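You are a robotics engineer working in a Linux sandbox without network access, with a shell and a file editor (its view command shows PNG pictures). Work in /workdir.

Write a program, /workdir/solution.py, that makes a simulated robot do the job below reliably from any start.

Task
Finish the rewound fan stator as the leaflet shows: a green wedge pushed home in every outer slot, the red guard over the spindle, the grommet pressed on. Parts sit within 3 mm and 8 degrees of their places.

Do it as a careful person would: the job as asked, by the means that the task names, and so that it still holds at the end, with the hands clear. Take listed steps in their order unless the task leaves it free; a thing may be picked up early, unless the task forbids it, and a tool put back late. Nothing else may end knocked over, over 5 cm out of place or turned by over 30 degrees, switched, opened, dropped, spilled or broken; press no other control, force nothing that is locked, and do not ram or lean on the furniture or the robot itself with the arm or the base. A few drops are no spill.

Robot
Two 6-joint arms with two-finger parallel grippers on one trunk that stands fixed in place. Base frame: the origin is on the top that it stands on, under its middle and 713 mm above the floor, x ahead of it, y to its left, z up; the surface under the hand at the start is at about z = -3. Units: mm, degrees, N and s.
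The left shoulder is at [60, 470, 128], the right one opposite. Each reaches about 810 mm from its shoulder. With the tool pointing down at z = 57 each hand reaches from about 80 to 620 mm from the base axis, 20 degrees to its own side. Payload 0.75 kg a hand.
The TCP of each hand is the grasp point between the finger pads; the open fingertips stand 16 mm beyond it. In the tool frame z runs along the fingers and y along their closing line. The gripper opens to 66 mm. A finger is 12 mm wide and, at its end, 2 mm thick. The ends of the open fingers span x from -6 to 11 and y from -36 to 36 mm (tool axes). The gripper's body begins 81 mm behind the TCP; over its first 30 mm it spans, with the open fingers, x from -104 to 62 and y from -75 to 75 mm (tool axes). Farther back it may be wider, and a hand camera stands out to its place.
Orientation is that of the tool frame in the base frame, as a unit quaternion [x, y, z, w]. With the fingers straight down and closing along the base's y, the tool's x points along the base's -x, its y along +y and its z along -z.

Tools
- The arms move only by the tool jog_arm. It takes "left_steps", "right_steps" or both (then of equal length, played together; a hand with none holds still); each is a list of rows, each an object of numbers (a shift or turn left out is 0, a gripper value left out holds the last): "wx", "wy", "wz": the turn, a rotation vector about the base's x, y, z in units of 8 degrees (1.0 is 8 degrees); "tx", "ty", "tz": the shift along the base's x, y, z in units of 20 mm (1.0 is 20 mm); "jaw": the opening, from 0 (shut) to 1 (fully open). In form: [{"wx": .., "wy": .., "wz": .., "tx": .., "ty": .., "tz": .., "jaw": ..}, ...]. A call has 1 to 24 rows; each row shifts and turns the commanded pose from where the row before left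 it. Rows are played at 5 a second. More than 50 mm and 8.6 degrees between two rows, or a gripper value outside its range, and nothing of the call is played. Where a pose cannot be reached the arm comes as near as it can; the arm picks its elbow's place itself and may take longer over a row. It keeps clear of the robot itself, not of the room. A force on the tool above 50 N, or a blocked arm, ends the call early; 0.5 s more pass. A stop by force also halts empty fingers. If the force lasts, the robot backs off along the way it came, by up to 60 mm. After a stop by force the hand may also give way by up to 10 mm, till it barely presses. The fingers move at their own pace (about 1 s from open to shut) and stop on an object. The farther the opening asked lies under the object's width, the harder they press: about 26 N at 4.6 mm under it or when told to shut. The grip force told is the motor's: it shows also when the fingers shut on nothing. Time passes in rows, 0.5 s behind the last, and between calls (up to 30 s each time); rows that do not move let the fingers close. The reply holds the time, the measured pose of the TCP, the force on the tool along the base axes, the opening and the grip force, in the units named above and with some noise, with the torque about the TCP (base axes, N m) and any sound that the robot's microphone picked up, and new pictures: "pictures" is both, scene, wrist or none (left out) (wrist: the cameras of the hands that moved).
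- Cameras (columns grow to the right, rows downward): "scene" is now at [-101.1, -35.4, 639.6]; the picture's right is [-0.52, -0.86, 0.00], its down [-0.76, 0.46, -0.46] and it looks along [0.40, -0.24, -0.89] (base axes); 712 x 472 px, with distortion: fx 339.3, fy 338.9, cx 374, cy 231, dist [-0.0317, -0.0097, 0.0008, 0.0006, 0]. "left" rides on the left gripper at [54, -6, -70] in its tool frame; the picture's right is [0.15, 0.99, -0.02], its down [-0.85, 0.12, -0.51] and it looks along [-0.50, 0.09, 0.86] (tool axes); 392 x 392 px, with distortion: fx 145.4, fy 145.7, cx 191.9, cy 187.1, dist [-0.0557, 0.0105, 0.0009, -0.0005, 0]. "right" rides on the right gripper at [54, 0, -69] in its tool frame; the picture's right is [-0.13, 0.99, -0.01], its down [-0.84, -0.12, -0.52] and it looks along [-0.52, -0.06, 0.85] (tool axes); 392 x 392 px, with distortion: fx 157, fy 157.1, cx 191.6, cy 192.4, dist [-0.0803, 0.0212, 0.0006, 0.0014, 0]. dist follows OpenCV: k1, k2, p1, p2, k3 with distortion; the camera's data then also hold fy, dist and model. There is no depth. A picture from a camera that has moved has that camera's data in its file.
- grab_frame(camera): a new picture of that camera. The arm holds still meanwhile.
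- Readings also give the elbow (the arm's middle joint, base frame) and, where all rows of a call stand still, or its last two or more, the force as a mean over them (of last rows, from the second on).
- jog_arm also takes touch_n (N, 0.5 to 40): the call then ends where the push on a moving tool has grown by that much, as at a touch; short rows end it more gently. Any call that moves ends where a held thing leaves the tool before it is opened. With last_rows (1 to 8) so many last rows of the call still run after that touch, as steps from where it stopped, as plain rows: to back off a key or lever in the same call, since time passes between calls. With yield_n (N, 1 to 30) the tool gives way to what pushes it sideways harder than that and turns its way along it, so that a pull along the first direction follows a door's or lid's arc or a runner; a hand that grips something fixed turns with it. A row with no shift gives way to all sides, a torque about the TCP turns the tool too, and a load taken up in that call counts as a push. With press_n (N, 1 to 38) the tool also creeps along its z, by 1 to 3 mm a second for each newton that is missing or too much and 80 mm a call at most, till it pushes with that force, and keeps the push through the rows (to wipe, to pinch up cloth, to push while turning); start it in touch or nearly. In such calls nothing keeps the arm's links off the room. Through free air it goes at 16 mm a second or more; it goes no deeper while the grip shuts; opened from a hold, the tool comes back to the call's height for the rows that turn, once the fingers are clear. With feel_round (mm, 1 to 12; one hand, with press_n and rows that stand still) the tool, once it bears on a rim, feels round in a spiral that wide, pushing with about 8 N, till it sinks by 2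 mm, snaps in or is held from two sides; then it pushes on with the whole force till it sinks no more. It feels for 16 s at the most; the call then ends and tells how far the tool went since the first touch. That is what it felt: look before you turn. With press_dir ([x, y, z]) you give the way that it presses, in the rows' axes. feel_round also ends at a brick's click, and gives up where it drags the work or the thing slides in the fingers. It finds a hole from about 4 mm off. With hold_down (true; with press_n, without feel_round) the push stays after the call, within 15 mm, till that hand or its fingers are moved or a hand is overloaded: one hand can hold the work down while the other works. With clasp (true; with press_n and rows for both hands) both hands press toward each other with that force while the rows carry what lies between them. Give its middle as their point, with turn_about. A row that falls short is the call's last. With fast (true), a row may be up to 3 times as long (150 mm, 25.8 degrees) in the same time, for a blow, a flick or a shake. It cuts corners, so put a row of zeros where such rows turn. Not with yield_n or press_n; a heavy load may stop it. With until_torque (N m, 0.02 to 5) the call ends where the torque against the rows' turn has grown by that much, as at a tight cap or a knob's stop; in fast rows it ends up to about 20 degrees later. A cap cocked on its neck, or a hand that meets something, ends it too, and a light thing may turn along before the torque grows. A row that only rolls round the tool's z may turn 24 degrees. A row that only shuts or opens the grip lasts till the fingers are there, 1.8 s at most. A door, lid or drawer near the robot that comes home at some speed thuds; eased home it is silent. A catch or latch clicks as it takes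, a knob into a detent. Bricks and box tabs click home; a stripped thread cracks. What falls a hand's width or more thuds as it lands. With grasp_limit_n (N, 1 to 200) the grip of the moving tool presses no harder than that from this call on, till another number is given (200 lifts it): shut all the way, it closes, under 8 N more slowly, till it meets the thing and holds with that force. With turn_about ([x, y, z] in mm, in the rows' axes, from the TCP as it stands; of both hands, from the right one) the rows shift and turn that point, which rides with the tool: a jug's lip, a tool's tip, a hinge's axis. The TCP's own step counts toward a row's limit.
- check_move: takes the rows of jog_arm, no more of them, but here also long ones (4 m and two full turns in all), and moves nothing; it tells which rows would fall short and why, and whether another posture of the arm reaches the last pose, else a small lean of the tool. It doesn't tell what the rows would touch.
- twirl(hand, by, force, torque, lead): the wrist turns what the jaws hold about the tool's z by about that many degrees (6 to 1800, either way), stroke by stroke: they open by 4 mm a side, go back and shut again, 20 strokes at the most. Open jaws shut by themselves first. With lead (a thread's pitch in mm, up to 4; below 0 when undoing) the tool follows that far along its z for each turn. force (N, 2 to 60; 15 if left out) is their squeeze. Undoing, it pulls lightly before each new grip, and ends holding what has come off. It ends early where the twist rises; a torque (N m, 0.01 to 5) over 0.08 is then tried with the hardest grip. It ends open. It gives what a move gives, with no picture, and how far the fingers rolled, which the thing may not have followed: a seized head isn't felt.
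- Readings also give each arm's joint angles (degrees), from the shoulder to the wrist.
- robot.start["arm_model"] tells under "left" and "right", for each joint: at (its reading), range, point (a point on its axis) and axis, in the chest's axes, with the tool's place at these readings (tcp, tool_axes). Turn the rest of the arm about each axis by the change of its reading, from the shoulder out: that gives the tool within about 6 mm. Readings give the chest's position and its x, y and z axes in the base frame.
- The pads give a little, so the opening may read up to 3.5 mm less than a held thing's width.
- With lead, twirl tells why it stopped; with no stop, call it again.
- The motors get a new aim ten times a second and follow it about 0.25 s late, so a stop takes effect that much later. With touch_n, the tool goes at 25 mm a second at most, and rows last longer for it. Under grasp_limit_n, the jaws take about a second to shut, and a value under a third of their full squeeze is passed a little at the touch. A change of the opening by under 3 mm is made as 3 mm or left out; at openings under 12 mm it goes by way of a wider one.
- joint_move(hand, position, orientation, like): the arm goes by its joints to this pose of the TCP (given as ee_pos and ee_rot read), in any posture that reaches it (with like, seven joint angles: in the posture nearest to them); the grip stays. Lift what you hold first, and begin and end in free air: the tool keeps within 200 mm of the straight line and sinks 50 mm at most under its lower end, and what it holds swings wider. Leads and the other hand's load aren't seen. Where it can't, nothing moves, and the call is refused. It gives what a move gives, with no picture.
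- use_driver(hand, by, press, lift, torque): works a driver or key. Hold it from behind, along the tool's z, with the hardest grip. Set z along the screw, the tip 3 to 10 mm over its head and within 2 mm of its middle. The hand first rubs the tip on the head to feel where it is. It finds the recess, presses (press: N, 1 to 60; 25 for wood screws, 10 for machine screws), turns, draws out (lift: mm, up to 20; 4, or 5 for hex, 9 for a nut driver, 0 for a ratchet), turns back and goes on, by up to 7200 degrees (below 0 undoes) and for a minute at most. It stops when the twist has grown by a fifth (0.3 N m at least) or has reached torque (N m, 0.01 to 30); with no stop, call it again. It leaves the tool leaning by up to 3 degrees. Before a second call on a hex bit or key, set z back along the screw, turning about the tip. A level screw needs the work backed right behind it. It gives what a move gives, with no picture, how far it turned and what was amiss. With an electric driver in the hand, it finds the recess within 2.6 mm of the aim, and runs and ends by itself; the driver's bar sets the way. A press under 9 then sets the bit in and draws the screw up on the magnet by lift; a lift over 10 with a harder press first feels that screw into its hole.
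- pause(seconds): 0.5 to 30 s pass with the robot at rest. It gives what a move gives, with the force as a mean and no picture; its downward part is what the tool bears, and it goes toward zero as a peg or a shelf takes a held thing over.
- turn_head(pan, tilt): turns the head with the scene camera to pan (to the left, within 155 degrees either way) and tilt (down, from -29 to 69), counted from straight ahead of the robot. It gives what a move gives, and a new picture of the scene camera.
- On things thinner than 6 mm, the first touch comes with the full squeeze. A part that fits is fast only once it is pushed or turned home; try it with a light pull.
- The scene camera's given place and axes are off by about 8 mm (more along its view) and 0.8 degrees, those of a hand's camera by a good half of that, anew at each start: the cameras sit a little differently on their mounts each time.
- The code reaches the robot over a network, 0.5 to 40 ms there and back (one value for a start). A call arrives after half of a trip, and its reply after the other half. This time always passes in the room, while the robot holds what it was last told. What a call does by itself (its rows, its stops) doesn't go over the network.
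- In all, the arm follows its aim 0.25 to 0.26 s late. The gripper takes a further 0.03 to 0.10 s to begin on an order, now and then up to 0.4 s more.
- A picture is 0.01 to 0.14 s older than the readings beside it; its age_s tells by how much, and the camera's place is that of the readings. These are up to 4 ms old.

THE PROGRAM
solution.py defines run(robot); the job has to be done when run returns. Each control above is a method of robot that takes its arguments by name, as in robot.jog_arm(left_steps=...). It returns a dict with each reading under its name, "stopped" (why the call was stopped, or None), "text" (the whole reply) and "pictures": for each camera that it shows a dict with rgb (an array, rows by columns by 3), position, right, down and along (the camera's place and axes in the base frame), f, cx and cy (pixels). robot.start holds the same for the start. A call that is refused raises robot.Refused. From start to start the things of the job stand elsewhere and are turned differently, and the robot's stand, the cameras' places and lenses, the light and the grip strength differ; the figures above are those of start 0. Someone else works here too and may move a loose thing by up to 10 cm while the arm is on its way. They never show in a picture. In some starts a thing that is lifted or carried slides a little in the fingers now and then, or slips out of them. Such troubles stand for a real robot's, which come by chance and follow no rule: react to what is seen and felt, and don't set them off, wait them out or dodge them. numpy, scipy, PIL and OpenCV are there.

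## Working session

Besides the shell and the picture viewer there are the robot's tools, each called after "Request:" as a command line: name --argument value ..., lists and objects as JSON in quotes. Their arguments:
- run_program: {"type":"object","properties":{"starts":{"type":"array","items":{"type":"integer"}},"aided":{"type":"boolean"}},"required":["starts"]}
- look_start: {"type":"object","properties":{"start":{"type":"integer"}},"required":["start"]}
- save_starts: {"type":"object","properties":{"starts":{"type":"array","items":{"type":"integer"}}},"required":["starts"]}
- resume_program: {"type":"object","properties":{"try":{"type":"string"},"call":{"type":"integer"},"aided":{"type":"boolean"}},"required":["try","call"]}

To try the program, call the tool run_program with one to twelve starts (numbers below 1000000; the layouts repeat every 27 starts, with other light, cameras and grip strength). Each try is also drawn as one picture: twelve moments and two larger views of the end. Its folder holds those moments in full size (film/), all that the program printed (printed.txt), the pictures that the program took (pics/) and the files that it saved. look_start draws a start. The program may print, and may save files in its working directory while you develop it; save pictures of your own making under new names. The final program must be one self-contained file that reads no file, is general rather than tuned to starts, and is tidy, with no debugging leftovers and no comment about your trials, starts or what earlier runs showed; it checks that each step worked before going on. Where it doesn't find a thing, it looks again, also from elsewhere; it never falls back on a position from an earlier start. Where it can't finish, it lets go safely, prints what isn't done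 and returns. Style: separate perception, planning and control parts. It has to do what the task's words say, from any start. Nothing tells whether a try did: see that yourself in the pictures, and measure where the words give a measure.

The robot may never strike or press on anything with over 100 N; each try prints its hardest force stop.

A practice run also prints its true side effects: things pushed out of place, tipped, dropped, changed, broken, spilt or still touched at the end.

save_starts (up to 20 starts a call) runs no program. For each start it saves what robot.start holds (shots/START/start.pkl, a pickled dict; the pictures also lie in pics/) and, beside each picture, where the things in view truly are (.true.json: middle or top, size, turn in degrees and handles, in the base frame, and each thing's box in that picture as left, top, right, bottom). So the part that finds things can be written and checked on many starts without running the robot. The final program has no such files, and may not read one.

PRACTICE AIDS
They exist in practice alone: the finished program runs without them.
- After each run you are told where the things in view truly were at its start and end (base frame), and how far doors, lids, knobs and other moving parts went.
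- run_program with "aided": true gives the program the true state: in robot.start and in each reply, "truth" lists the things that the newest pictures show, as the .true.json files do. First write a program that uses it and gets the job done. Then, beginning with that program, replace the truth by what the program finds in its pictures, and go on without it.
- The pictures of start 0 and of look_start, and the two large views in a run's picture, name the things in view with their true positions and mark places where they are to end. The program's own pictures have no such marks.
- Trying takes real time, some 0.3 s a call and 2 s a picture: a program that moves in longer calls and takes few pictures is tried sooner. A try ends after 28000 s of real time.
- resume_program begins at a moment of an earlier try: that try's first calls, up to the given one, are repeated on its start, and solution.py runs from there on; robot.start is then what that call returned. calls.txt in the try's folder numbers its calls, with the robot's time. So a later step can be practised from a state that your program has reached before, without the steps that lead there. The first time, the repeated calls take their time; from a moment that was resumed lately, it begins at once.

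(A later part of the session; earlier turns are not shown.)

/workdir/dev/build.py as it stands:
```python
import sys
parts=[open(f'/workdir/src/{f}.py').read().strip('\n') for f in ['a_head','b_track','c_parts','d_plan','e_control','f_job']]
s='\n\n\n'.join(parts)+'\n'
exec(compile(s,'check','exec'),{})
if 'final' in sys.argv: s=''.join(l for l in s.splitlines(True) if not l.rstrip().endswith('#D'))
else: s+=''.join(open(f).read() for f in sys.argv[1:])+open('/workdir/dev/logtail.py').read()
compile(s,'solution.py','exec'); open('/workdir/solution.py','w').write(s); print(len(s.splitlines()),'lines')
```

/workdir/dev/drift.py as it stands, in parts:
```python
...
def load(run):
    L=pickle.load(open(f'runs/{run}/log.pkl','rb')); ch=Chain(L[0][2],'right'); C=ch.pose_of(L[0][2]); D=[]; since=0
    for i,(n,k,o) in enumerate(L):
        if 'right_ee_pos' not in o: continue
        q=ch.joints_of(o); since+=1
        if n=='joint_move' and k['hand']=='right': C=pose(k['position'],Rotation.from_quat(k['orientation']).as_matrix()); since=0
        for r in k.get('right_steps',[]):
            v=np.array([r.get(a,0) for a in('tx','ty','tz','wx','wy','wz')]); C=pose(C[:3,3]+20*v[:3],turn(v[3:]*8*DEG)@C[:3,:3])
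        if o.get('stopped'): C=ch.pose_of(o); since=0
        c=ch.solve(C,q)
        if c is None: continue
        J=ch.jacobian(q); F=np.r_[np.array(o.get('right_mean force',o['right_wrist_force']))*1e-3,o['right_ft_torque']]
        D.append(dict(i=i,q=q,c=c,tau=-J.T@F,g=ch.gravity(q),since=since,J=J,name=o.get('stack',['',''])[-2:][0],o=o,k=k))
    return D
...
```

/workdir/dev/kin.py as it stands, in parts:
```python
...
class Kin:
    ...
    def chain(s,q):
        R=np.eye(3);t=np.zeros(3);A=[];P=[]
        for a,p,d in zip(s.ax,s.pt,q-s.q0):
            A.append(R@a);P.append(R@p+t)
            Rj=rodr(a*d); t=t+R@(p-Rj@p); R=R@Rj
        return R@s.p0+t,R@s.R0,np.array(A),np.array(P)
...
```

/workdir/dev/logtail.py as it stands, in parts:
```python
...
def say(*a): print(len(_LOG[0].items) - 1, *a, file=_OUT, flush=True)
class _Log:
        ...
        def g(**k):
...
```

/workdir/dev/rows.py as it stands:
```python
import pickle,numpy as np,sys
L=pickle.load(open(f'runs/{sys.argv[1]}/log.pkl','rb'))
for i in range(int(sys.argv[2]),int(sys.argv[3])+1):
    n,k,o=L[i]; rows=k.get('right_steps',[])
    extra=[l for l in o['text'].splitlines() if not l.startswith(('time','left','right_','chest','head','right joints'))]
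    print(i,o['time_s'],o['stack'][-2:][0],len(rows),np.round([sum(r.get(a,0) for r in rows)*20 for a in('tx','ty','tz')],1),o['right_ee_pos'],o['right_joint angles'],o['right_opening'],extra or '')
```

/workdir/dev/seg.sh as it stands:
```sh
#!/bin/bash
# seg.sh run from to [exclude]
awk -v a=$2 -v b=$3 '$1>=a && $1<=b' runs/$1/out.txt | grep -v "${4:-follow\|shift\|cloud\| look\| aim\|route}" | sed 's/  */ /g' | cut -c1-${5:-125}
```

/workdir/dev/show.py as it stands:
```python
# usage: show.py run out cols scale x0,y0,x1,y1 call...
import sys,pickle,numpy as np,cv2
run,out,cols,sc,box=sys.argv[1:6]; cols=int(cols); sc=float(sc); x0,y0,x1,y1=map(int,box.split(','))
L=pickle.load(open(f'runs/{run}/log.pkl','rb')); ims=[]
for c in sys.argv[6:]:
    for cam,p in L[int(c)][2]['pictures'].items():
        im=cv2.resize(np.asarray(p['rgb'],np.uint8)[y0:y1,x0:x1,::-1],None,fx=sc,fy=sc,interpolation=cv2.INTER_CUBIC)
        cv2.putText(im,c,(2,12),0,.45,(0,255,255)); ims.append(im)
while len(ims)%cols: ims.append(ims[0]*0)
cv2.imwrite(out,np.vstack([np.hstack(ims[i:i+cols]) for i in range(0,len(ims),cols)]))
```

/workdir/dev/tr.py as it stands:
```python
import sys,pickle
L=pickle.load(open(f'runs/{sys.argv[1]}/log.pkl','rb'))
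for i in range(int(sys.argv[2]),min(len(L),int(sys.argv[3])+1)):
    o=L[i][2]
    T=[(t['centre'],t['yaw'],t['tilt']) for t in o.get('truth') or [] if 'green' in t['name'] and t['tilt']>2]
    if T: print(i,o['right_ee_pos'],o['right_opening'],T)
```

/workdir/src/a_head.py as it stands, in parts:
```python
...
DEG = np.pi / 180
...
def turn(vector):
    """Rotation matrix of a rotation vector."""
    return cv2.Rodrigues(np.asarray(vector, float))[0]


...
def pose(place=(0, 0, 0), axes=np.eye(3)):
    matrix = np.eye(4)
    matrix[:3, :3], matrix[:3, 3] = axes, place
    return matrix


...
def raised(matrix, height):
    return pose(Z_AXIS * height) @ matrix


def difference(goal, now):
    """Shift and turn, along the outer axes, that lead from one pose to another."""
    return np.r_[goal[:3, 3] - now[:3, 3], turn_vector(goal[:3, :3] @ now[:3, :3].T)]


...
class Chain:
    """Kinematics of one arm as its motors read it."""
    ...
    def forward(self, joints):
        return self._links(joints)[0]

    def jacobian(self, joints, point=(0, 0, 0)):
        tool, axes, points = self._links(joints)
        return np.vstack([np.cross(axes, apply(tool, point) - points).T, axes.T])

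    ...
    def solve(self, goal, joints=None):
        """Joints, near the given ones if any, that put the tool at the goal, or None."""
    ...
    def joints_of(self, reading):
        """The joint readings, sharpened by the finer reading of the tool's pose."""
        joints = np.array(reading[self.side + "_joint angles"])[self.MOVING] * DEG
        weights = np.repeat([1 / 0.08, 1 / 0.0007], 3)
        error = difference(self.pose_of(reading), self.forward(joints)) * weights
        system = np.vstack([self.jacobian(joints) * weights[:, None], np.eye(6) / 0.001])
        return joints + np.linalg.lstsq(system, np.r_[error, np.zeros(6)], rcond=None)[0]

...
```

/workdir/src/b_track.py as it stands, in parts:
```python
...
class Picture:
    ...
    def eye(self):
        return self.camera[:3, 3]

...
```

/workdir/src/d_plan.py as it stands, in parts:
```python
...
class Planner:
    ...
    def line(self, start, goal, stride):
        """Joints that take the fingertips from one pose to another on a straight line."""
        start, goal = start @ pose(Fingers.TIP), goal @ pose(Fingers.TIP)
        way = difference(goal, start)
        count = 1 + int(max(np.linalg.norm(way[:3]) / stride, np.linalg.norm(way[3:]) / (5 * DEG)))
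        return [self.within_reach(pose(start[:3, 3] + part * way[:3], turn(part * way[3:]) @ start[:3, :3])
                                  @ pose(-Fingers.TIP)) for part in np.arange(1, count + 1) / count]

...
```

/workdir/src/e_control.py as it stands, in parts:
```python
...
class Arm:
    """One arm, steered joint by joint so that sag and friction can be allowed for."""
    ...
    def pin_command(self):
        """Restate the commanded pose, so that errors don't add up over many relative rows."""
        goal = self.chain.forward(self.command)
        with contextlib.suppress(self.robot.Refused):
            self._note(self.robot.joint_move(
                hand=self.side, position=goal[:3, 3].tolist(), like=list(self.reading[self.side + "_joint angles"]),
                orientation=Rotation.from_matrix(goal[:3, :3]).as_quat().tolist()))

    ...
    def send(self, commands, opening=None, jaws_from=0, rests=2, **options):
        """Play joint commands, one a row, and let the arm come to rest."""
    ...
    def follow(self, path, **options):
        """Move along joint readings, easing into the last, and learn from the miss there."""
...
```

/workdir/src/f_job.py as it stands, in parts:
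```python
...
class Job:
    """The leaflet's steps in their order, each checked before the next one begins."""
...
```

View /tmp/a.png

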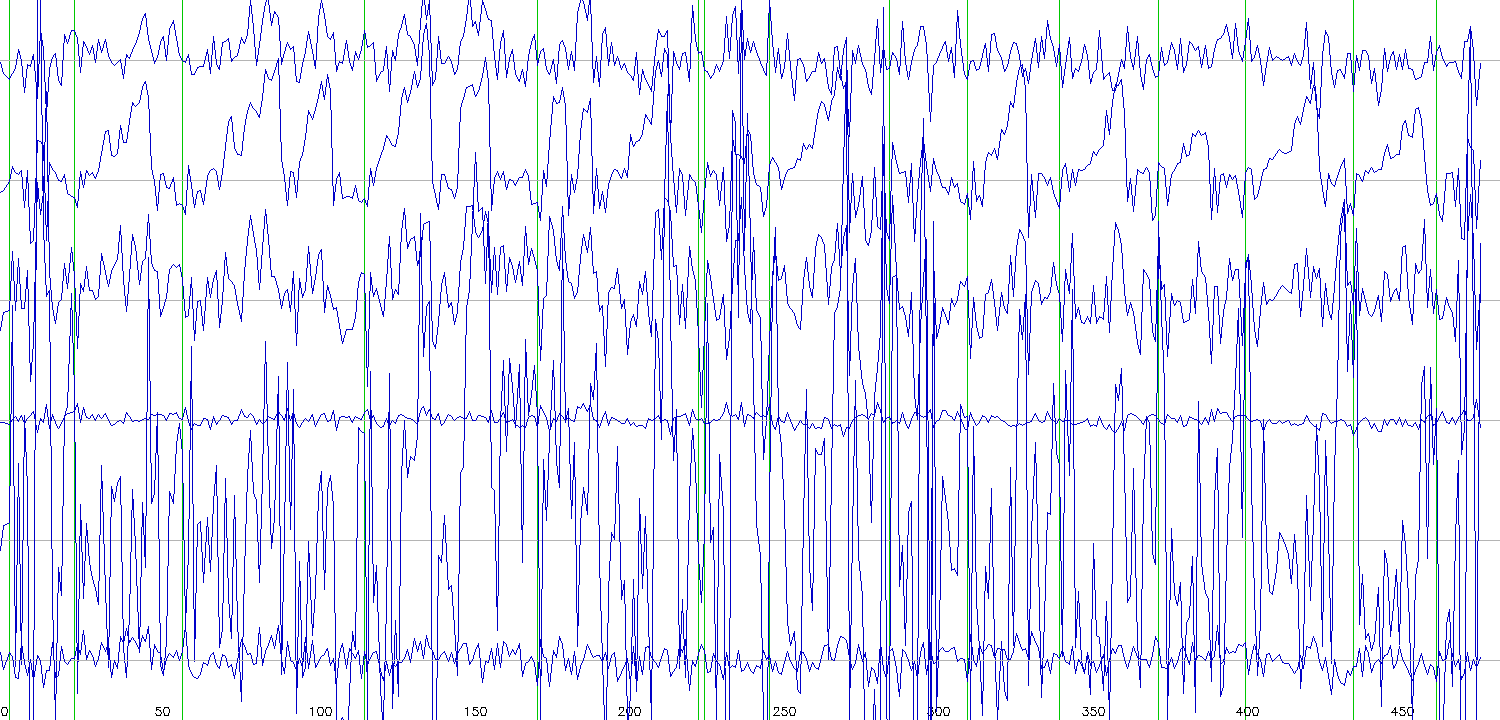

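```bash
cd /workdir && cat dev/cmds.py; grep -l ft_torque dev/*.py; python - <<'E'
import sys; sys.path.insert(0,'dev')
from drift import *
D=load('017_start17')
for d in D[22:50:2]: print(d['i'],d['name'],(d['c']-d['q'])*K,d['tau'])
E
```

```text
import pickle
def commands(L,ch):
    """list of (index, cmd joints, measured joints, reply, kwargs)"""
    out=[];C=None
    for i,(n,k,o) in enumerate(L):
        if 'right_ee_pos' not in o: continue
        q=ch.joints_of(o)
        if n=='joint_move' and k['hand']=='right': C=pose(k['position'],Rotation.from_quat(k['orientation']).as_matrix())
        if n=='jog_arm' and C is not None:
            for r in k.get('right_steps',[]):
                v=np.array([r.get(a,0) for a in('tx','ty','tz','wx','wy','wz')]); C=pose(C[:3,3]+20*v[:3],turn(v[3:]*8*DEG)@C[:3,:3])
        if o.get('stopped'): C=ch.pose_of(o)
        if C is not None: out.append((i,ch.solve(C,q),q,o,k))
    return out
dev/drift.py
dev/kin.py
23 follow [-0.07 -7.43 -4.04  0.1   0.48 -0.06] [ 0.24 -1.62 -1.09  0.11  0.55 -0.01]
25 follow [-0.05 -1.67 -1.96  0.49  0.12 -0.1 ] [ 0.16 -0.69 -3.29  0.26 -1.7   0.01]
27 shift [ 0.02  0.14 -1.83 -0.16  0.09 -0.  ] [ 0.15  0.75 -0.43  0.16 -0.83  0.06]
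29 press [-0.05 -0.35 -0.58  0.1  -0.03 -0.03] [ 0.02  1.38  1.08 -0.01 -0.12  0.01]
31 press [-0.04 -0.35 -0.5   0.11 -0.05 -0.03] [-0.06  1.23  0.69 -0.05 -0.26 -0.03]
33 press [-0.01  0.35 -0.66  0.05  0.08 -0.04] [ 0.04  2.76  2.8  -0.01  0.35  0.03]
35 press [-0.01  0.92  1.27  0.04 -0.32 -0.  ] [ 0.01  4.24  3.42 -0.03  0.01  0.03]
37 press [-0.02  2.15 -0.33  0.04  0.07 -0.02] [-0.08  2.96  2.59 -0.1   0.15 -0.01]
39 press [-0.02  2.74 -0.7  -0.08  0.11 -0.01] [-0.02  4.83  4.07 -0.05  0.23  0.04]
41 press [-0.03  3.29  0.39 -0.06 -0.06 -0.01] [ 0.02  3.98  1.11  0.08 -0.87  0.06]
43 press [ 0.02  4.9   0.73 -0.15  0.06 -0.  ] [ 0.07  6.54  5.32 -0.07  0.27  0.04]
45 press [ 0.01  6.07  1.89 -0.07 -0.11 -0.03] [ 0.23  6.79  4.17 -0.07 -0.5   0.01]
47 press [-0.07  7.55  2.42  0.22 -0.08 -0.07] [0.4  8.25 6.07 0.01 0.1  0.02]
49 relax [-0.05 -4.92 -1.3  -0.01  0.   -0.01] [ 0.06  0.99  1.52  0.06  0.37 -0.03]
```

```bash
cd /workdir && cat > dev/a11.py <<'E'
import sys,glob,os; sys.path.insert(0,'dev')
from drift import *
if os.path.exists('/tmp/D.pkl'): R=pickle.load(open('/tmp/D.pkl','rb'))
else:
    R={}
    for r in glob.glob('runs/017_*'):
        D=load(r[5:])
        for d in D: d['stack']=d['o'].get('stack',[]); del d['o']
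        R[r[14:]]=D
    pickle.dump(R,open('/tmp/D.pkl','wb'))
if __name__=='__main__':
  rows=[]
  for s,D in R.items():
    for a,b,c,d in zip(D,D[1:],D[2:],D[3:]):
        if c['name']=='relax' and 'close_on' in c['stack']:
            rows.append(np.r_[int(s),c['i'],c['q'][2]/DEG,c['g'][1],(b['c']-b['q'])[1]/DEG,(b['q']-a['q'])[[1,2,4]]/DEG,(d['q']-b['q'])[[0,1,2,3,4]]/DEG])
  rows=np.array(rows); rows=rows[np.argsort(rows[:,2])]
  print('start call elbow load lead | lower: sh el wr | relax+shut: 0..4'); print(rows[:22]); print(rows[22::6])
E
python dev/a11.py
```

```text
start call elbow load lead | lower: sh el wr | relax+shut: 0..4
[[ 17.   282.    29.09  10.12  -0.88   1.6   -0.17  -0.09  -0.16  -0.25  -1.04   0.09   0.3 ]
 [  2.   220.    30.37  10.11  -0.61   1.04  -0.08   0.27   0.    -0.01  -0.07   0.     0.12]
 [  0.   413.    34.79  10.11  -0.56   0.41  -0.12   0.07   0.07  -0.02  -0.72   0.01   0.26]
 [ 26.   100.    34.89   9.92  -0.64   1.06  -0.07   0.22  -0.02   0.    -0.34  -0.     0.45]
 [ 26.   341.    36.49  10.34  -0.12  -0.15   1.13  -0.42  -0.    -0.32   0.67  -0.11  -0.4 ]
 [  7.   192.    36.65   9.91  -0.45   0.4    0.6   -0.11   0.03  -0.13   0.65   0.06  -0.9 ]
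 [  9.   422.    37.33  10.23  -0.83   1.24  -0.77   0.8   -0.03  -0.02  -0.43  -0.     0.38]
 [  2.   407.    37.55  10.36   0.25  -0.54   1.24  -1.18  -0.    -0.03  -0.    -0.     0.02]
 [  5.   357.    39.7   10.    -0.31  -0.02   0.68  -0.47   0.02  -0.37   0.72  -0.04  -0.47]
 [ 17.   245.    40.12   9.84  -0.38   0.82   0.44  -0.46  -0.02  -0.02  -0.16   0.11   0.19]
 [  2.   180.    40.84   9.82  -0.98   1.24  -0.4    0.29  -0.02   0.02  -0.36  -0.     0.22]
 [  9.   280.    50.8    9.5   -0.37   0.24   0.05  -0.16  -0.01  -0.01  -0.01  -0.02  -0.27]
 [ 26.   284.    50.92   9.45  -0.2    0.33   0.16  -0.22  -0.     0.     0.98   0.08  -0.88]
 [  2.   346.    53.19   9.4   -0.18   0.03   0.14  -0.02   0.03  -0.01  -0.     0.05  -0.14]
 [  7.   165.    55.31   9.3   -0.65   0.96  -0.07   0.02  -0.02   0.12  -0.07   0.08   0.27]
 [ 17.   399.    55.7    9.33  -0.42   0.41   0.28  -0.25  -0.01   0.01   0.13   0.01  -0.16]
 [  0.   218.    56.11   9.28  -0.33   0.47  -0.01  -0.    -0.03  -0.     0.03   0.13   0.01]
 [ 26.   232.    60.24   9.07  -0.25   0.14  -0.03   0.05   0.    -0.02   0.04   0.     0.01]
 [ 17.   224.    60.97   9.09   0.05   0.06   0.27  -0.22   0.     0.    -0.01   0.     0.04]
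 [  2.   376.    63.41   8.98  -0.33   0.55  -0.02  -0.1    0.01  -0.03   0.03   0.     0.06]
 [ 17.   371.    64.19   8.94  -0.14   0.16   0.21  -0.32  -0.01   0.07  -0.04  -0.03  -0.03]
 [  9.   382.    64.44   8.93  -0.24   0.55   0.18  -0.31  -0.01  -0.     0.    -0.     0.05]]
[[  7.   134.    66.06   8.82  -0.22   0.32  -0.09  -0.3    0.01  -0.05   0.09   0.02  -0.21]
 [ 26.   308.    71.45   8.41  -0.01   0.04   0.41  -0.43  -0.01   0.03  -0.03  -0.    -0.06]
 [  9.   250.    78.96   8.13  -0.     0.6    0.01   0.28  -0.02   0.02  -0.03  -0.1    0.43]
 [  5.   186.    84.89   7.85  -0.09   0.56  -0.    -0.2    0.    -0.03   0.02  -0.01  -0.11]
 [  2.   285.   108.22   6.14  -0.     0.62   0.05  -0.17   0.02  -0.01   0.02  -0.13  -0.01]
 [  2.    21.   115.92   5.51  -0.35   1.11   0.     0.08  -0.04   0.02  -0.05   0.2    0.03]
 [ 26.   211.   122.31   4.84   0.04   1.    -0.07  -0.16  -0.03  -0.03   0.04   0.02  -0.13]
 [  9.   155.   126.07   4.56  -0.1    1.04   0.01  -0.34   0.03  -0.02   0.    -0.07  -0.18]
 [ 17.    20.   130.4    4.18  -0.33   1.48  -0.02  -0.36   0.04   0.03  -0.01  -0.06  -0.37]
 [  9.   125.   132.08   3.95   0.07   1.16   0.03  -0.05  -0.    -0.    -0.02  -0.     0.05]
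 [  4.   121.   135.5    3.64   0.11   1.35   0.03  -0.18   0.01   0.06  -0.04  -0.1    0.06]
 [  5.    77.   138.49   3.38   0.07   1.06   0.09  -0.58  -0.12   0.06  -0.08   0.11  -0.2 ]
 [  4.    90.   143.03   2.78   0.32   1.48   0.03  -0.04  -0.01   0.05   0.     0.05  -0.02]]
```

```bash
cd /workdir && cat > dev/exp4.py <<'E'

def _work(self):
    r, arm = self.robot, self.arm
    arm.pin_command()
    for rows in ([{"tx": 0.0}], [{"tx": 40.0}], [{"tz": 40.0}], [{"tx": 0.1}, {"ty": 60.0}]):
        o = r.check_move(right_steps=rows); say({k: v for k, v in o.items() if k not in ('stack', 'state')})
Job.work = _work
E
python dev/build.py dev/exp4.py; cat > dev/a12.py <<'E'
from a11 import *
# residual of the sliding lead against calls since the pin, as a Cartesian error
X=[]
for s,D in R.items():
    for a,b in zip(D,D[1:]):
        if b['since']==0 and 'position' in b['k']: X.append(np.r_[a['since'],a['q'][2]/DEG,(b['q']-a['q'])/DEG,b['J'][:3]@(b['q']-a['q'])])
X=np.array(X); print(len(X)); print(np.percentile(np.abs(X[:,2:]),[50,90,100],axis=0)); print(X[X[:,1]<55])
E
cd /workdir && PYTHONPATH=dev python dev/a12.py
```

```text
1676 linesTraceback (most recent call last):
  File "/workdir/dev/a12.py", line 1, in <module>
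    from a11 import *
  File "/workdir/dev/a11.py", line 2, in <module>
    from drift import *
  File "/workdir/dev/drift.py", line 2, in <module>
    exec(open('src/a_head.py').read())
    ~~~~^^^^^^^^^^^^^^^^^^^^^^^^^^^^^^
  File "<string>", line 11, in <module>
ModuleNotFoundError: No module named 'cv2'
```

Request:
run_program --starts '[7]' --aided true

```text
start 7: the program ran to its end; ended at 1 s after 5 calls; force stops 0; side effects: none; picture: runs/018_start7/film.png
truly, at the start (base frame, mm): red guard disc middle [290.0, 93.0, 13.0], turned -77.0 degrees; black rubber grommet middle [303.0, -362.0, 12.0], turned -52.0 degrees; green slot wedge middle [325.0, 1.0, 21.0], turned -78.0 degrees; green slot wedge middle [316.0, 43.0, 21.0], turned 86.0 degrees; green slot wedge middle [268.0, -255.0, 21.0], turned 95.0 degrees; green slot wedge middle [339.0, -234.0, 21.0], turned -59.0 degrees; green slot wedge middle [317.0, -329.0, 21.0], turned 102.0 degrees; rewound fan stator middle [297.0, -140.0, 58.0], turned -87.0 degrees; wedging board middle [297.0, -140.0, 16.0], turned -87.0 degrees; stator leaflet middle [485.0, -169.0, 124.0], turned -85.0 degrees
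truly, at the end (base frame, mm): red guard disc middle [290.0, 93.0, 13.0], turned -77.0 degrees; black rubber grommet middle [303.0, -362.0, 12.0], turned -52.0 degrees; green slot wedge middle [325.0, 1.0, 21.0], turned -78.0 degrees; green slot wedge middle [316.0, 43.0, 21.0], turned 86.0 degrees; green slot wedge middle [268.0, -255.0, 21.0], turned 95.0 degrees; green slot wedge middle [339.0, -234.0, 21.0], turned -59.0 degrees; green slot wedge middle [317.0, -329.0, 21.0], turned 102.0 degrees; rewound fan stator middle [297.0, -140.0, 58.0], turned -87.0 degrees; wedging board middle [297.0, -140.0, 16.0], turned -87.0 degrees; stator leaflet middle [485.0, -169.0, 124.0], turned -85.0 degrees
```

```bash
cd /workdir && cat runs/018_start7/out.txt | cut -c1-700
```

```text
2 {'stopped': None, 'text': 'every row is in reach', 'every row is in reach': '', 'truth': [{'name': 'red guard disc', 'centre': [290.0, 93.0, 13.0], 'size': [53.0, 53.0, 16.0], 'yaw': -77.0, 'tilt': 0, 'foot_top_z': [5.0, 21.0]}, {'name': 'black rubber grommet', 'centre': [303.0, -362.0, 12.0], 'size': [23.0, 23.0, 14.0], 'yaw': -52.0, 'tilt': 0, 'foot_top_z': [5.0, 19.0]}, {'name': 'green slot wedge', 'centre': [325.0, 1.0, 21.0], 'size': [2.0, 6.0, 32.0], 'yaw': -78.0, 'tilt': 0, 'foot_top_z': [5.0, 37.0]}, {'name': 'green slot wedge', 'centre': [316.0, 43.0, 21.0], 'size': [2.0, 6.0, 32.0], 'yaw': 86.0, 'tilt': 0, 'foot_top_z': [5.0, 37.0]}, {'name': 'green slot wedge', 'centre': [268.0,
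3 {'stopped': None, 'text': 'right hand would fall short: row 1 (row 1: joint 5 at its end (1 is at the shoulder); short by 610.0 mm and 0.0 degrees; no clear posture reaches the last pose from here)', 'right hand would fall short': 'row 1 (row 1: joint 5 at its end (1 is at the shoulder); short by 610.0 mm and 0.0 degrees; no clear posture reaches the last pose from here)', 'truth': [{'name': 'red guard disc', 'centre': [290.0, 93.0, 13.0], 'size': [53.0, 53.0, 16.0], 'yaw': -77.0, 'tilt': 0, 'foot_top_z': [5.0, 21.0]}, {'name': 'black rubber grommet', 'centre': [303.0, -362.0, 12.0], 'size': [23.0, 23.0, 14.0], 'yaw': -52.0, 'tilt': 0, 'foot_top_z': [5.0, 19.0]}, {'name': 'green slot wedge
4 {'stopped': None, 'text': 'right hand would fall short: row 1 (row 1: joint 5 at its end (1 is at the shoulder); short by 714.0 mm and 0.0 degrees; no clear posture reaches the last pose from here)', 'right hand would fall short': 'row 1 (row 1: joint 5 at its end (1 is at the shoulder); short by 714.0 mm and 0.0 degrees; no clear posture reaches the last pose from here)', 'truth': [{'name': 'red guard disc', 'centre': [290.0, 93.0, 13.0], 'size': [53.0, 53.0, 16.0], 'yaw': -77.0, 'tilt': 0, 'foot_top_z': [5.0, 21.0]}, {'name': 'black rubber grommet', 'centre': [303.0, -362.0, 12.0], 'size': [23.0, 23.0, 14.0], 'yaw': -52.0, 'tilt': 0, 'foot_top_z': [5.0, 19.0]}, {'name': 'green slot wedge
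5 {'stopped': None, 'text': 'right hand would fall short: row 2 (row 2: joint 5 at its end (1 is at the shoulder); short by 1026.0 mm and 0.0 degrees; no clear posture reaches the last pose from here)', 'right hand would fall short': 'row 2 (row 2: joint 5 at its end (1 is at the shoulder); short by 1026.0 mm and 0.0 degrees; no clear posture reaches the last pose from here)', 'truth': [{'name': 'red guard disc', 'centre': [290.0, 93.0, 13.0], 'size': [53.0, 53.0, 16.0], 'yaw': -77.0, 'tilt': 0, 'foot_top_z': [5.0, 21.0]}, {'name': 'black rubber grommet', 'centre': [303.0, -362.0, 12.0], 'size': [23.0, 23.0, 14.0], 'yaw': -52.0, 'tilt': 0, 'foot_top_z': [5.0, 19.0]}, {'name': 'green slot wed
```

```bash
cd /workdir && cat > dev/a12.py <<'E'
import sys; sys.path.insert(0,'dev')
from a11 import *
X=[]
for s,D in R.items():
    for a,b in zip(D,D[1:]):
        if b['since']==0 and 'position' in b['k']: X.append(np.r_[a['since'],a['q'][2]/DEG,(b['q']-a['q'])/DEG,b['J'][:3]@(b['q']-a['q'])])
X=np.array(X); print(len(X)); print(np.percentile(np.abs(X[:,2:]),[50,90,100],axis=0))
im=np.full((720,1500,3),255,np.uint8)
D=R[sys.argv[1]]; n=D[-1]['i']
for a,b in zip(D,D[1:]):
    x=b['i']*1480//n
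    if b['since']==0: cv2.line(im,(x,0),(x,720),(0,200,0))
    for r,j in enumerate((0,2,3,4,5)):
        m=(b['q']-a['q'])[j]/DEG; cv2.line(im,(0,70+140*r),(1500,70+140*r),(180,180,180))
        cv2.circle(im,(x,int(70+140*r-(b['c']-b['q'])[j]/DEG*(50 if j==2 else 90))),3,(0,0,255) if m>.15 else (255,0,0) if m<-.15 else (150,150,150),1 if b['name']=='press' else -1)
for t in range(0,n,50): cv2.putText(im,str(t),(t*1480//n,715),0,.4,(0,0,0))
cv2.imwrite('/tmp/a.png',im)
E
python dev/a12.py 17
```

```text
116
[[0.01 0.02 0.03 0.01 0.04 0.01 0.1  0.19 0.51]
 [0.04 0.18 0.3  0.05 0.26 0.06 0.48 0.67 1.79]
 [0.15 0.59 1.25 0.13 0.9  0.3  1.21 1.91 6.41]]
```

View /tmp/a.png

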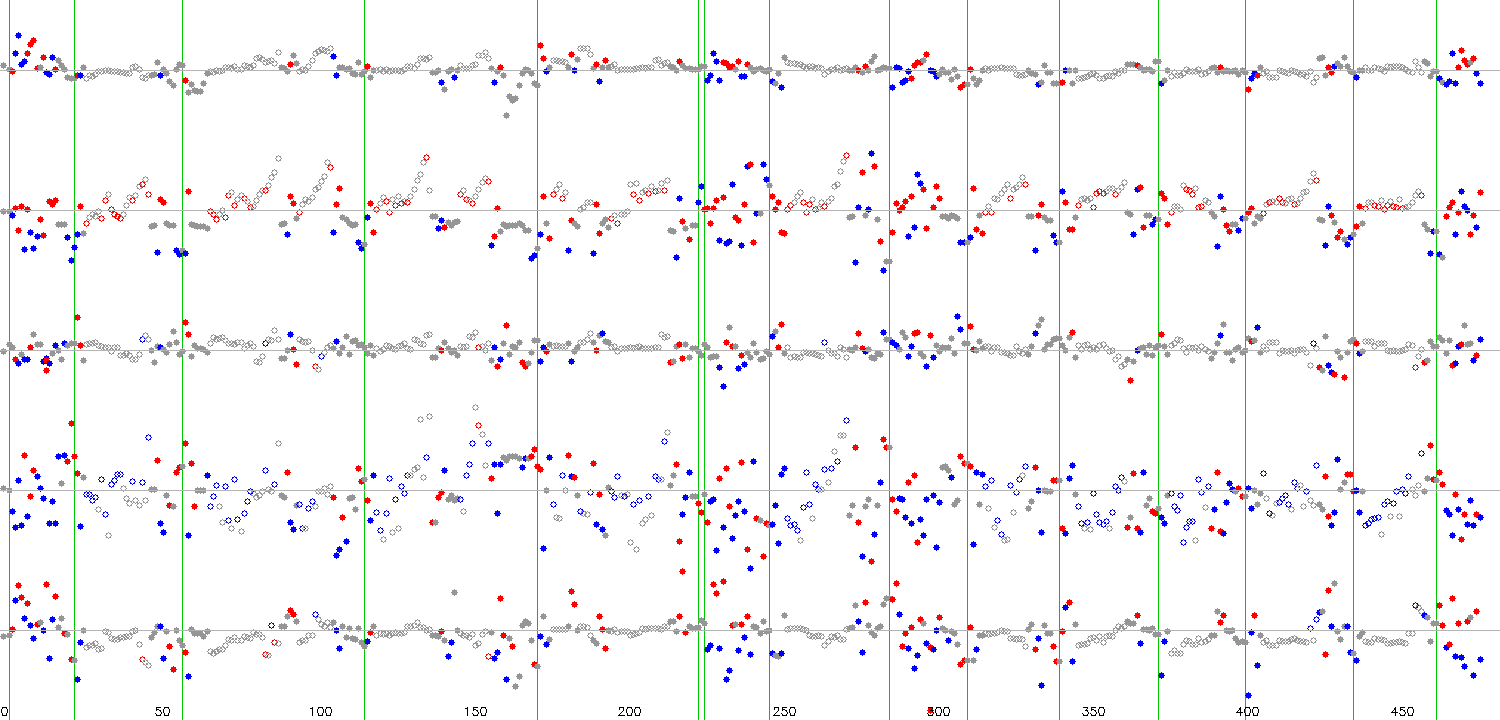

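```bash
cd /workdir && cat > dev/exp4.py <<'E'

def _work(self):
    r, arm = self.robot, self.arm
    left = Arm(r, "left"); left.follow(np.linspace(left.joints, self.PARKED, 10))
    q0 = np.array([65, 38, 48, 0, 94, 20]) * DEG
    near = np.array([40, -5, 110, 0, 75, -70]) * DEG
    def go(q, n): arm.send(np.linspace(arm.command, q, n + 1)[1:])
    def probe(name):
        arm.send([*np.linspace(arm.command, q0 - 2 * DEG, 4)[1:], *np.linspace(q0 - 2 * DEG, q0 + 1.5 * DEG, 9)]); a = arm.command - arm.joints
        go(q0 - 2 * DEG, 8); b = arm.command - arm.joints
        go(q0, 3)
        say(f'{name:10}', (a + b) / 2 / DEG, (a - b) / 2 / DEG)
    arm.pin_command(); go(q0, 12); probe('first'); probe('again')
    for _ in range(3): arm.pin_command(); probe('pin')
    T = arm.chain.forward(q0)
    for _ in range(2):
        for k in range(1, 16): go(arm.chain.solve(raised(T, -1.5 * k), q0), 3)
        go(q0, 3); probe('small')
    arm.pin_command(); probe('pin')
    for _ in range(3): go(near, 14); go(q0, 14); probe('travel')
    arm.pin_command(); probe('pin')
    for _ in range(2):
        for k in range(6): go(q0 + np.eye(6)[1] * 1.2 * DEG, 1); go(q0, 4)
        probe('bigrows')
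    arm.pin_command(); probe('pin')
    for k in (0, 12, 0, 7): arm.send([], opening=k, rests=4, grasp_limit_n=200)
    probe('jaws')
    go(near, 14); arm.pin_command(); go(q0, 14); probe('pin near')
    go(near, 14); arm.pin_command(); go(q0, 14); probe('pin near')
Job.work = _work
E
python dev/build.py dev/exp4.py
```

```text
1699 lines
```

Request:
run_program --starts '[7]' --aided true

```text
start 7: the program ran to its end; ended at 275 s after 135 calls; force stops 0; side effects: none; picture: runs/019_start7/film.png
truly, at the start (base frame, mm): red guard disc middle [290.0, 93.0, 13.0], turned -77.0 degrees; black rubber grommet middle [303.0, -362.0, 12.0], turned -52.0 degrees; green slot wedge middle [325.0, 1.0, 21.0], turned -78.0 degrees; green slot wedge middle [316.0, 43.0, 21.0], turned 86.0 degrees; green slot wedge middle [268.0, -255.0, 21.0], turned 95.0 degrees; green slot wedge middle [339.0, -234.0, 21.0], turned -59.0 degrees; green slot wedge middle [317.0, -329.0, 21.0], turned 102.0 degrees; rewound fan stator middle [297.0, -140.0, 58.0], turned -87.0 degrees; wedging board middle [297.0, -140.0, 16.0], turned -87.0 degrees; stator leaflet middle [485.0, -169.0, 124.0], turned -85.0 degrees
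truly, at the end (base frame, mm): red guard disc middle [290.0, 93.0, 13.0], turned -77.0 degrees; black rubber grommet middle [303.0, -362.0, 12.0], turned -52.0 degrees; green slot wedge middle [279.0, -55.0, 21.0], turned -102.0 degrees; green slot wedge middle [270.0, -6.0, 21.0], turned 93.0 degrees; green slot wedge middle [268.0, 27.0, 21.0], turned -91.0 degrees; green slot wedge middle [326.0, -28.0, 21.0], turned -89.0 degrees; green slot wedge middle [325.0, 1.0, 21.0], turned -78.0 degrees; green slot wedge middle [316.0, 43.0, 21.0], turned 86.0 degrees; green slot wedge middle [268.0, -255.0, 21.0], turned 95.0 degrees; green slot wedge middle [339.0, -234.0, 21.0], turned -59.0 degrees; green slot wedge middle [317.0, -329.0, 21.0], turned 102.0 degrees; rewound fan stator middle [297.0, -140.0, 58.0], turned -87.0 degrees; wedging board middle [297.0, -140.0, 16.0], turned -87.0 degrees; stator leaflet middle [485.0, -169.0, 124.0], turned -85.0 degrees; work cloth middle [644.0, 101.0, -3.0], its own corners [[343.0, 484.0, -2.0], [434.0, -327.0, -3.0], [908.0, -240.0, -3.0], [861.0, 495.0, -2.0]], 100% lying open; red side cutters middle [706.0, -82.0, 5.0], turned 48.0 degrees
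```

```bash
cd /workdir && cat runs/019_start7/out.txt | cut -c1-150
```

```text
1    follow [-0.  0. -0.  0. -0.  0.] [-0.06  0.82  0.23  0.    0.17 -0.01]
6 first      [ 0.06 -1.48 -0.4  -0.11  0.07 -0.04] [0.15 1.18 0.43 0.13 0.22 0.04]
9 again      [-0.04 -1.67 -0.42  0.12 -0.12 -0.18] [0.14 1.03 0.14 0.22 0.06 0.25]
13 pin        [-0.01 -1.57 -0.23  0.12 -0.06  0.09] [0.21 1.13 0.41 0.12 0.19 0.07]
17 pin        [ 0.03 -1.41 -0.46 -0.    0.23 -0.03] [0.17 1.27 0.23 0.1  0.29 0.03]
21 pin        [-0.02 -1.64 -0.2   0.02 -0.18  0.02] [0.11 1.1  0.2  0.09 0.09 0.01]
40 small      [ 0.03 -1.45 -0.56  0.09  0.01 -0.07] [0.19 1.01 0.68 0.19 0.09 0.09]
59 small      [-0.02 -1.44 -0.51  0.14  0.05  0.01] [ 0.17  0.84  0.24  0.14 -0.24  0.08]
63 pin        [-0.01 -1.45 -0.43  0.16  0.12 -0.06] [0.19 1.28 0.16 0.2  0.3  0.05]
68 travel     [-0.02 -1.54 -0.51  0.02 -0.12 -0.  ] [0.15 1.14 0.15 0.15 0.37 0.05]
73 travel     [-0.02 -1.49 -0.36 -0.01 -0.03  0.03] [ 0.21  1.    0.63 -0.02  0.17  0.19]
78 travel     [-0.05 -1.49 -0.46  0.14  0.01 -0.12] [0.18 1.19 0.3  0.14 0.22 0.04]
82 pin        [ 0.04 -1.42 -0.33  0.06  0.14  0.08] [0.19 1.09 0.26 0.04 0.14 0.11]
97 bigrows    [ 0.13 -1.45 -0.33 -0.01 -0.17  0.2 ] [0.15 1.35 0.11 0.22 0.32 0.13]
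112 bigrows    [ 0.16 -1.31 -0.45  0.21 -0.14  0.24] [0.15 1.35 0.16 0.21 0.44 0.14]
116 pin        [-0.08 -1.51 -0.38  0.21 -0.01 -0.05] [0.19 1.2  0.35 0.16 0.32 0.1 ]
123 jaws       [ 0.05 -1.49 -0.37  0.1   0.01  0.08] [ 0.1   0.85  0.69  0.14 -0.22  0.02]
129 pin near   [-0.03 -1.35 -0.63  0.11  0.1   0.01] [0.11 1.06 0.55 0.3  0.14 0.05]
135 pin near   [-0.03 -1.42 -0.59  0.12  0.12  0.06] [0.22 1.21 0.39 0.04 0.28 0.06]
```

```bash
cd /workdir && cat > dev/a13.py <<'E'
import pickle,sys
exec(open('src/a_head.py').read())
np.set_printoptions(precision=3,suppress=True,linewidth=200,legacy="1.25")
def prep(run):
    L=pickle.load(open(f'runs/{run}/log.pkl','rb')); ch=Chain(L[0][2],'right'); out=[]
    for n,k,o in L:
        if 'right_ee_pos' not in o: continue
        q=ch.joints_of(o); out.append((n,k,bool(o.get('stopped')),q,ch.forward(q),np.linalg.inv(ch.jacobian(q)),'press' in o.get('stack',[])))
    return out
Ds=[prep(r) for r in ('017_start17','017_start0','017_start9','019_start7')]
def rnd(v,r): return np.round(v/r)*r if r else v
def test(name,f=lambda v:v,g=lambda C:C,h=lambda C:C):
    E=[];S=[]
    for D in Ds:
        C=D[0][4]; last=D[0][3]
        for n,k,st,q,T,Ji,pr in D:
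            if n=='joint_move' and k['hand']=='right': C=pose(k['position'],Rotation.from_quat(k['orientation']).as_matrix())
            for r in k.get('right_steps',[]):
                v=f(np.array([r.get(a,0) for a in('tx','ty','tz','wx','wy','wz')])*np.repeat([20,8],3)); C=h(pose(C[:3,3]+v[:3],turn(v[3:]*DEG)@C[:3,:3]))
            if st: C=T
            elif not pr: E.append(Ji@difference(C,T)/DEG); S.append((q-last)/DEG)
            C=g(C); last=q
    E=np.array(E);S=np.array(S)
    print(f'{name:14}',np.array([np.sqrt(np.mean([np.var(E[s*S[:,j]>.5,j]) for s in(1,-1)])) for j in(0,2,3,4,5)]))
test('none')
for r in(.001,.005,.01): test(f'unit {r}',lambda v:rnd(v/np.repeat([20,8],3),r)*np.repeat([20,8],3))
test('0.1mm',lambda v:np.r_[rnd(v[:3],.1),v[3:]]); test('0.1deg',lambda v:np.r_[v[:3],rnd(v[3:],.1)]); test('0.01deg',lambda v:np.r_[v[:3],rnd(v[3:],.01)])
for t in(.01,.03,.06,.1): test(f'drop w<{t}',lambda v:np.r_[v[:3],v[3:]*(np.linalg.norm(v[3:])>t)])
for t in(.05,.2,.5): test(f'drop t<{t}',lambda v:np.r_[v[:3]*(np.linalg.norm(v[:3])>t),v[3:]])
for r in (1e-3,1e-4):
    Q=lambda C:pose(rnd(C[:3,3],.1),Rotation.from_quat(rnd(Rotation.from_matrix(C[:3,:3]).as_quat(),r)).as_matrix())
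    test(f'call {r}',g=Q); test(f'row {r}',h=Q)
test('euler',lambda v:np.r_[v[:3],Rotation.from_euler('xyz',v[3:],degrees=True).as_rotvec()/DEG])
E
python dev/a13.py
```

```text
none           [0.134 0.608 0.132 0.363 0.202]
unit 0.001     [0.134 0.584 0.132 0.351 0.202]
unit 0.005     [0.139 0.68  0.212 0.442 0.299]
unit 0.01      [0.244 0.865 0.479 0.651 0.564]
0.1mm          [0.114 0.529 0.132 0.326 0.192]
0.1deg         [0.241 1.224 0.47  0.882 0.544]
0.01deg        [0.133 0.596 0.127 0.351 0.196]
drop w<0.01    [0.134 0.597 0.132 0.355 0.207]
drop w<0.03    [0.149 0.602 0.134 0.36  0.234]
drop w<0.06    [0.133 0.639 0.138 0.4   0.243]
drop w<0.1     [0.168 0.779 0.273 0.621 0.373]
drop t<0.05    [0.134 0.608 0.132 0.363 0.202]
drop t<0.2     [0.134 0.608 0.132 0.363 0.202]
drop t<0.5     [0.149 0.857 0.131 0.789 0.218]
call 0.001     [0.152 0.651 0.162 0.41  0.241]
row 0.001      [0.205 0.842 0.418 0.736 0.505]
call 0.0001    [0.131 0.614 0.132 0.367 0.204]
row 0.0001     [0.116 0.526 0.147 0.328 0.196]
euler          [0.342 1.06  0.542 0.885 0.56 ]
```

```bash
cd /workdir && python - <<'E'
s=open('dev/a13.py').read(); s=s[:s.index("test('none')")]
s=s.replace("E=[];S=[]","global E,S,Q,N\n    E=[];S=[];Q=[];N=[]").replace("S.append((q-last)/DEG)","S.append((q-last)/DEG); Q.append(q/DEG); N.append(len(k.get('right_steps',[])))")
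exec(s)
for r in (0,.001,.01,.008,0.001/DEG,0.0001/DEG,.02,.05): test(f'0.1mm {r:.4f}',lambda v:np.r_[rnd(v[:3],.1),rnd(v[3:],r)])
test('best',lambda v:np.r_[rnd(v[:3],.1),rnd(v[3:],.01)])
for lo,hi in((20,35),(35,50),(50,70),(70,100),(100,125),(125,160)):
    m=(Q[:,2]>lo)&(Q[:,2]<hi)
    print(lo,hi,*[f'j{j}{"+" if s>0 else "-"} {np.mean(E[m&(s*S[:,j]>.5),j]):5.2f}±{np.std(E[m&(s*S[:,j]>.5),j]):.2f}' for j in(1,2,4) for s in(1,-1)])
E
```

```text
0.1mm 0.0000   [0.114 0.529 0.132 0.326 0.192]
0.1mm 0.0010   [0.114 0.53  0.132 0.326 0.192]
0.1mm 0.0100   [0.111 0.515 0.127 0.314 0.183]
0.1mm 0.0080   [0.116 0.516 0.133 0.317 0.191]
0.1mm 0.0573   [0.145 0.678 0.273 0.474 0.383]
0.1mm 0.0057   [0.115 0.529 0.132 0.324 0.195]
0.1mm 0.0200   [0.125 0.541 0.173 0.35  0.229]
0.1mm 0.0500   [0.168 0.583 0.299 0.412 0.342]
best           [0.111 0.515 0.127 0.314 0.183]Traceback (most recent call last):
  File "<stdin>", line 7, in <module>
TypeError: list indices must be integers or slices, not tuple
```

```bash
cd /workdir && python - <<'E' 2>&1 | grep -v -i warn
s=open('dev/a13.py').read(); s=s[:s.index("test('none')")]
s=s.replace("E=[];S=[]","global E,S,Q,N\n    E=[];S=[];Q=[];N=[];seg=0").replace("S.append((q-last)/DEG)","S.append((q-last)/DEG); Q.append(q/DEG); N.append(seg)").replace("            for r in k.get","            seg+=n=='joint_move'\n            for r in k.get")
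exec(s)
test('best',lambda v:np.r_[rnd(v[:3],.1),rnd(v[3:],.01)]); Q=np.array(Q); N=np.array(N)
for lo,hi in((20,35),(35,50),(50,70),(70,100),(100,125),(125,160)):
    m=(Q[:,2]>lo)&(Q[:,2]<hi)
    print(lo,hi,*[f'j{j}{"+" if s>0 else "-"} {np.mean(E[m&(s*S[:,j]>.5),j]):5.2f}±{np.std(E[m&(s*S[:,j]>.5),j]):.2f}' for j in(1,2,4) for s in(1,-1)])
m=np.abs(S[:,4])>.5; r=E[:,4]-.17*np.sign(S[:,4])
print(np.round([r[m&(N==k)].mean() for k in np.unique(N) if (m&(N==k)).sum()>3],2)); print(np.round([r[m&(N==k)].std() for k in np.unique(N) if (m&(N==k)).sum()>3],2))
E
```

```text
best           [0.111 0.515 0.127 0.314 0.183]
20 35 j1+ -1.97±1.57 j1- -2.86±1.12 j2+  1.49±0.44 j2-  0.22±1.96 j4+ -0.23±1.07 j4- -1.05±0.26
35 50 j1+ -0.78±1.01 j1- -2.99±0.27 j2+  0.09±0.38 j2- -0.28±0.64 j4+  0.11±0.33 j4- -0.42±0.26
50 70 j1+ -0.35±0.23 j1- -2.94±0.31 j2+  0.05±0.19 j2- -0.26±0.43 j4+ -0.04±0.26 j4- -0.28±0.18
70 100 j1+ -0.24±0.29 j1- -2.35±0.67 j2+  0.18±0.21 j2- -0.50±0.37 j4+  0.08±0.24 j4- -0.31±0.22
100 125 j1+ -0.04±0.12 j1- -1.42±0.82 j2+  0.10±0.16 j2- -0.70±0.12 j4+  0.21±0.17 j4- -0.28±0.20
125 160 j1+  0.01±0.12 j1- -1.01±0.85 j2+  0.12±0.09 j2- -0.71±0.13 j4+  0.26±0.14 j4- -0.29±0.17
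[-0.14 -0.03 -0.07 -0.15 -0.09 -0.33 -0.4  -0.26 -0.09 -0.35 -0.21 -0.2   0.06 -0.34 -0.03 -0.06 -0.12 -0.02 -0.03  0.04 -0.1  -0.16 -0.11 -0.28 -0.07 -0.03 -0.04  0.08 -0.04 -0.08 -0.05 -0.11 -0.04
 -0.1  -0.04 -0.12 -0.18 -0.13  0.01 -0.21 -0.13 -0.58 -0.05  0.09 -0.05 -0.06  0.01 -0.12 -0.02  0.06  0.12]
[0.25 0.19 0.24 0.22 0.31 0.39 0.53 0.57 0.22 0.19 0.19 0.24 0.14 0.33 0.17 0.22 0.16 0.18 0.13 0.18 0.25 0.1  0.24 0.24 0.25 0.17 0.74 0.46 0.18 0.22 0.19 0.17 0.24 0.19 0.17 0.13 0.25 0.24 0.21
 0.22 0.23 0.66 0.21 0.13 0.18 0.21 0.27 0.26 0.22 0.18 0.21]
```

```bash
cd /workdir && dev/seg.sh 017_start4 141 158; python dev/rows.py 017_start4 156 158; python dev/tr.py 017_start4 140 160; dev/seg.sh 017_start7 233 291 "follow\|shift\|cloud\| look\| aim\|route\| push \|best"; grep -h seated runs/017_start{7,26}/out.txt | head -12 | tr '\n' ';'; python dev/show.py 017_start7 /tmp/a.png 4 1.6 92,30,292,230 $(grep "seated 7" runs/017_start7/out.txt | cut -d' ' -f1) 289
```

```text
141 push 8.1 [ 0.28 0.01 -5.52] [0.85, 1.05, 10.45] 1.1
142 push 4.9 [-0.36 -0.09 -5.46] [1.33, -0.14, 13.03] 1.1
143 push 6.6 [-0.37 -0.28 -4.46] [-0.63, -0.34, 11.48] 1.1
143 pushed 1.5 True
146 seated 3 0.95 -1.5
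146 STEP 4 295.2
146 best 0.2447392246712343 14.497915438267684 [ 37.42 -3.32 131.27 2.13 52.42 70.11] 12 [ 0. 0. -1.]
148 hover 0.98 [103.49 5.17 0.47] [-0.04 -0.09 -0. -0. 0. -5.98]
152 shut 1.1 26.2 [-0.54 -0.87 -2.11]
154 held 0.97 [ 3.61 -0. 45.95] [-0.44 -0.96 -0.18 2.08 -0.29 -0.01] 1.1
154 best 0.27126973131533255 33.977004847589505 [ 49.67 14.94 93.64 2.31 73.79 -77.71] 7 [ 0.03 -0.02 -1. ]
158 STOPPED stopped in row 6 (right hand): the held thing left the tool; the commanded pose is now the measured one
158 TROUBLE stopped in row 6 (right hand): the held thing left the tool; the commanded pose is now the measured one
156 319.5 follow 24 [ 40.7 137.1  15.4] [320.1, -158.7, 118.5] [49.0, 13.4, 0.0, 93.8, 2.3, 75.3, -71.1] 1.1 
157 321.0 follow 5 [ 0.5  6.5 -1. ] [319.3, -151.6, 116.9] [49.8, 14.4, 0.0, 92.5, 2.3, 75.7, -77.7] 1.1 
158 322.8 follow 8 [ 0.6 -2.5  1.5] [320.9, -151.3, 107.8] [49.6, 14.3, 0.0, 94.5, 2.3, 72.4, -77.8] 0.0 ['stopped in row 6 (right hand): the held thing left the tool; the commanded pose is now the measured one']
233 seated 6 0.96 0.6
233 STEP 7 466.6
235 hover 0.98 [168.6 -20.92 0.11] [ 0.01 0.19 -0. -0.02 0. 3.61]
239 shut 1.3 33.1 [-0.66 0.96 -0.1 ]
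241 held 0.98 [ 4.22 0. 43.32] [-0.09 0.33 0.44 -0.72 -1.36 -0. ] 1.3
244 held 0.95 [ 4.13 0.33 43.76] [-0.62 -0.32 0.14 0.55 -0.96 0.03] 1.3
251 lowered [ 0.33 -1. -0.24]
262 pushed 1.5 True
265 seated 7 0.97 2.0
265 STEP 7 527.2
285 pressed -2.8 False
286 seated 7 0.0 -0.1
291 seated 7 0.07 -5.2
291 TROUBLE a wedge has missed its slot
45  seated 0 0.98 -1.6;78  seated 1 0.96 -1.2;105  seated 2 0.98 0.4;130  seated 3 0.96 0.6;160  seated 4 0.97 0.6;187  seated 5 0.98 1.2;223  seated 6 0.98 2.7;233  seated 6 0.96 0.6;265  seated 7 0.97 2.0;286  seated 7 0.0 -0.1;291  seated 7 0.07 -5.2;43  seated 0 0.98 2.9;
```

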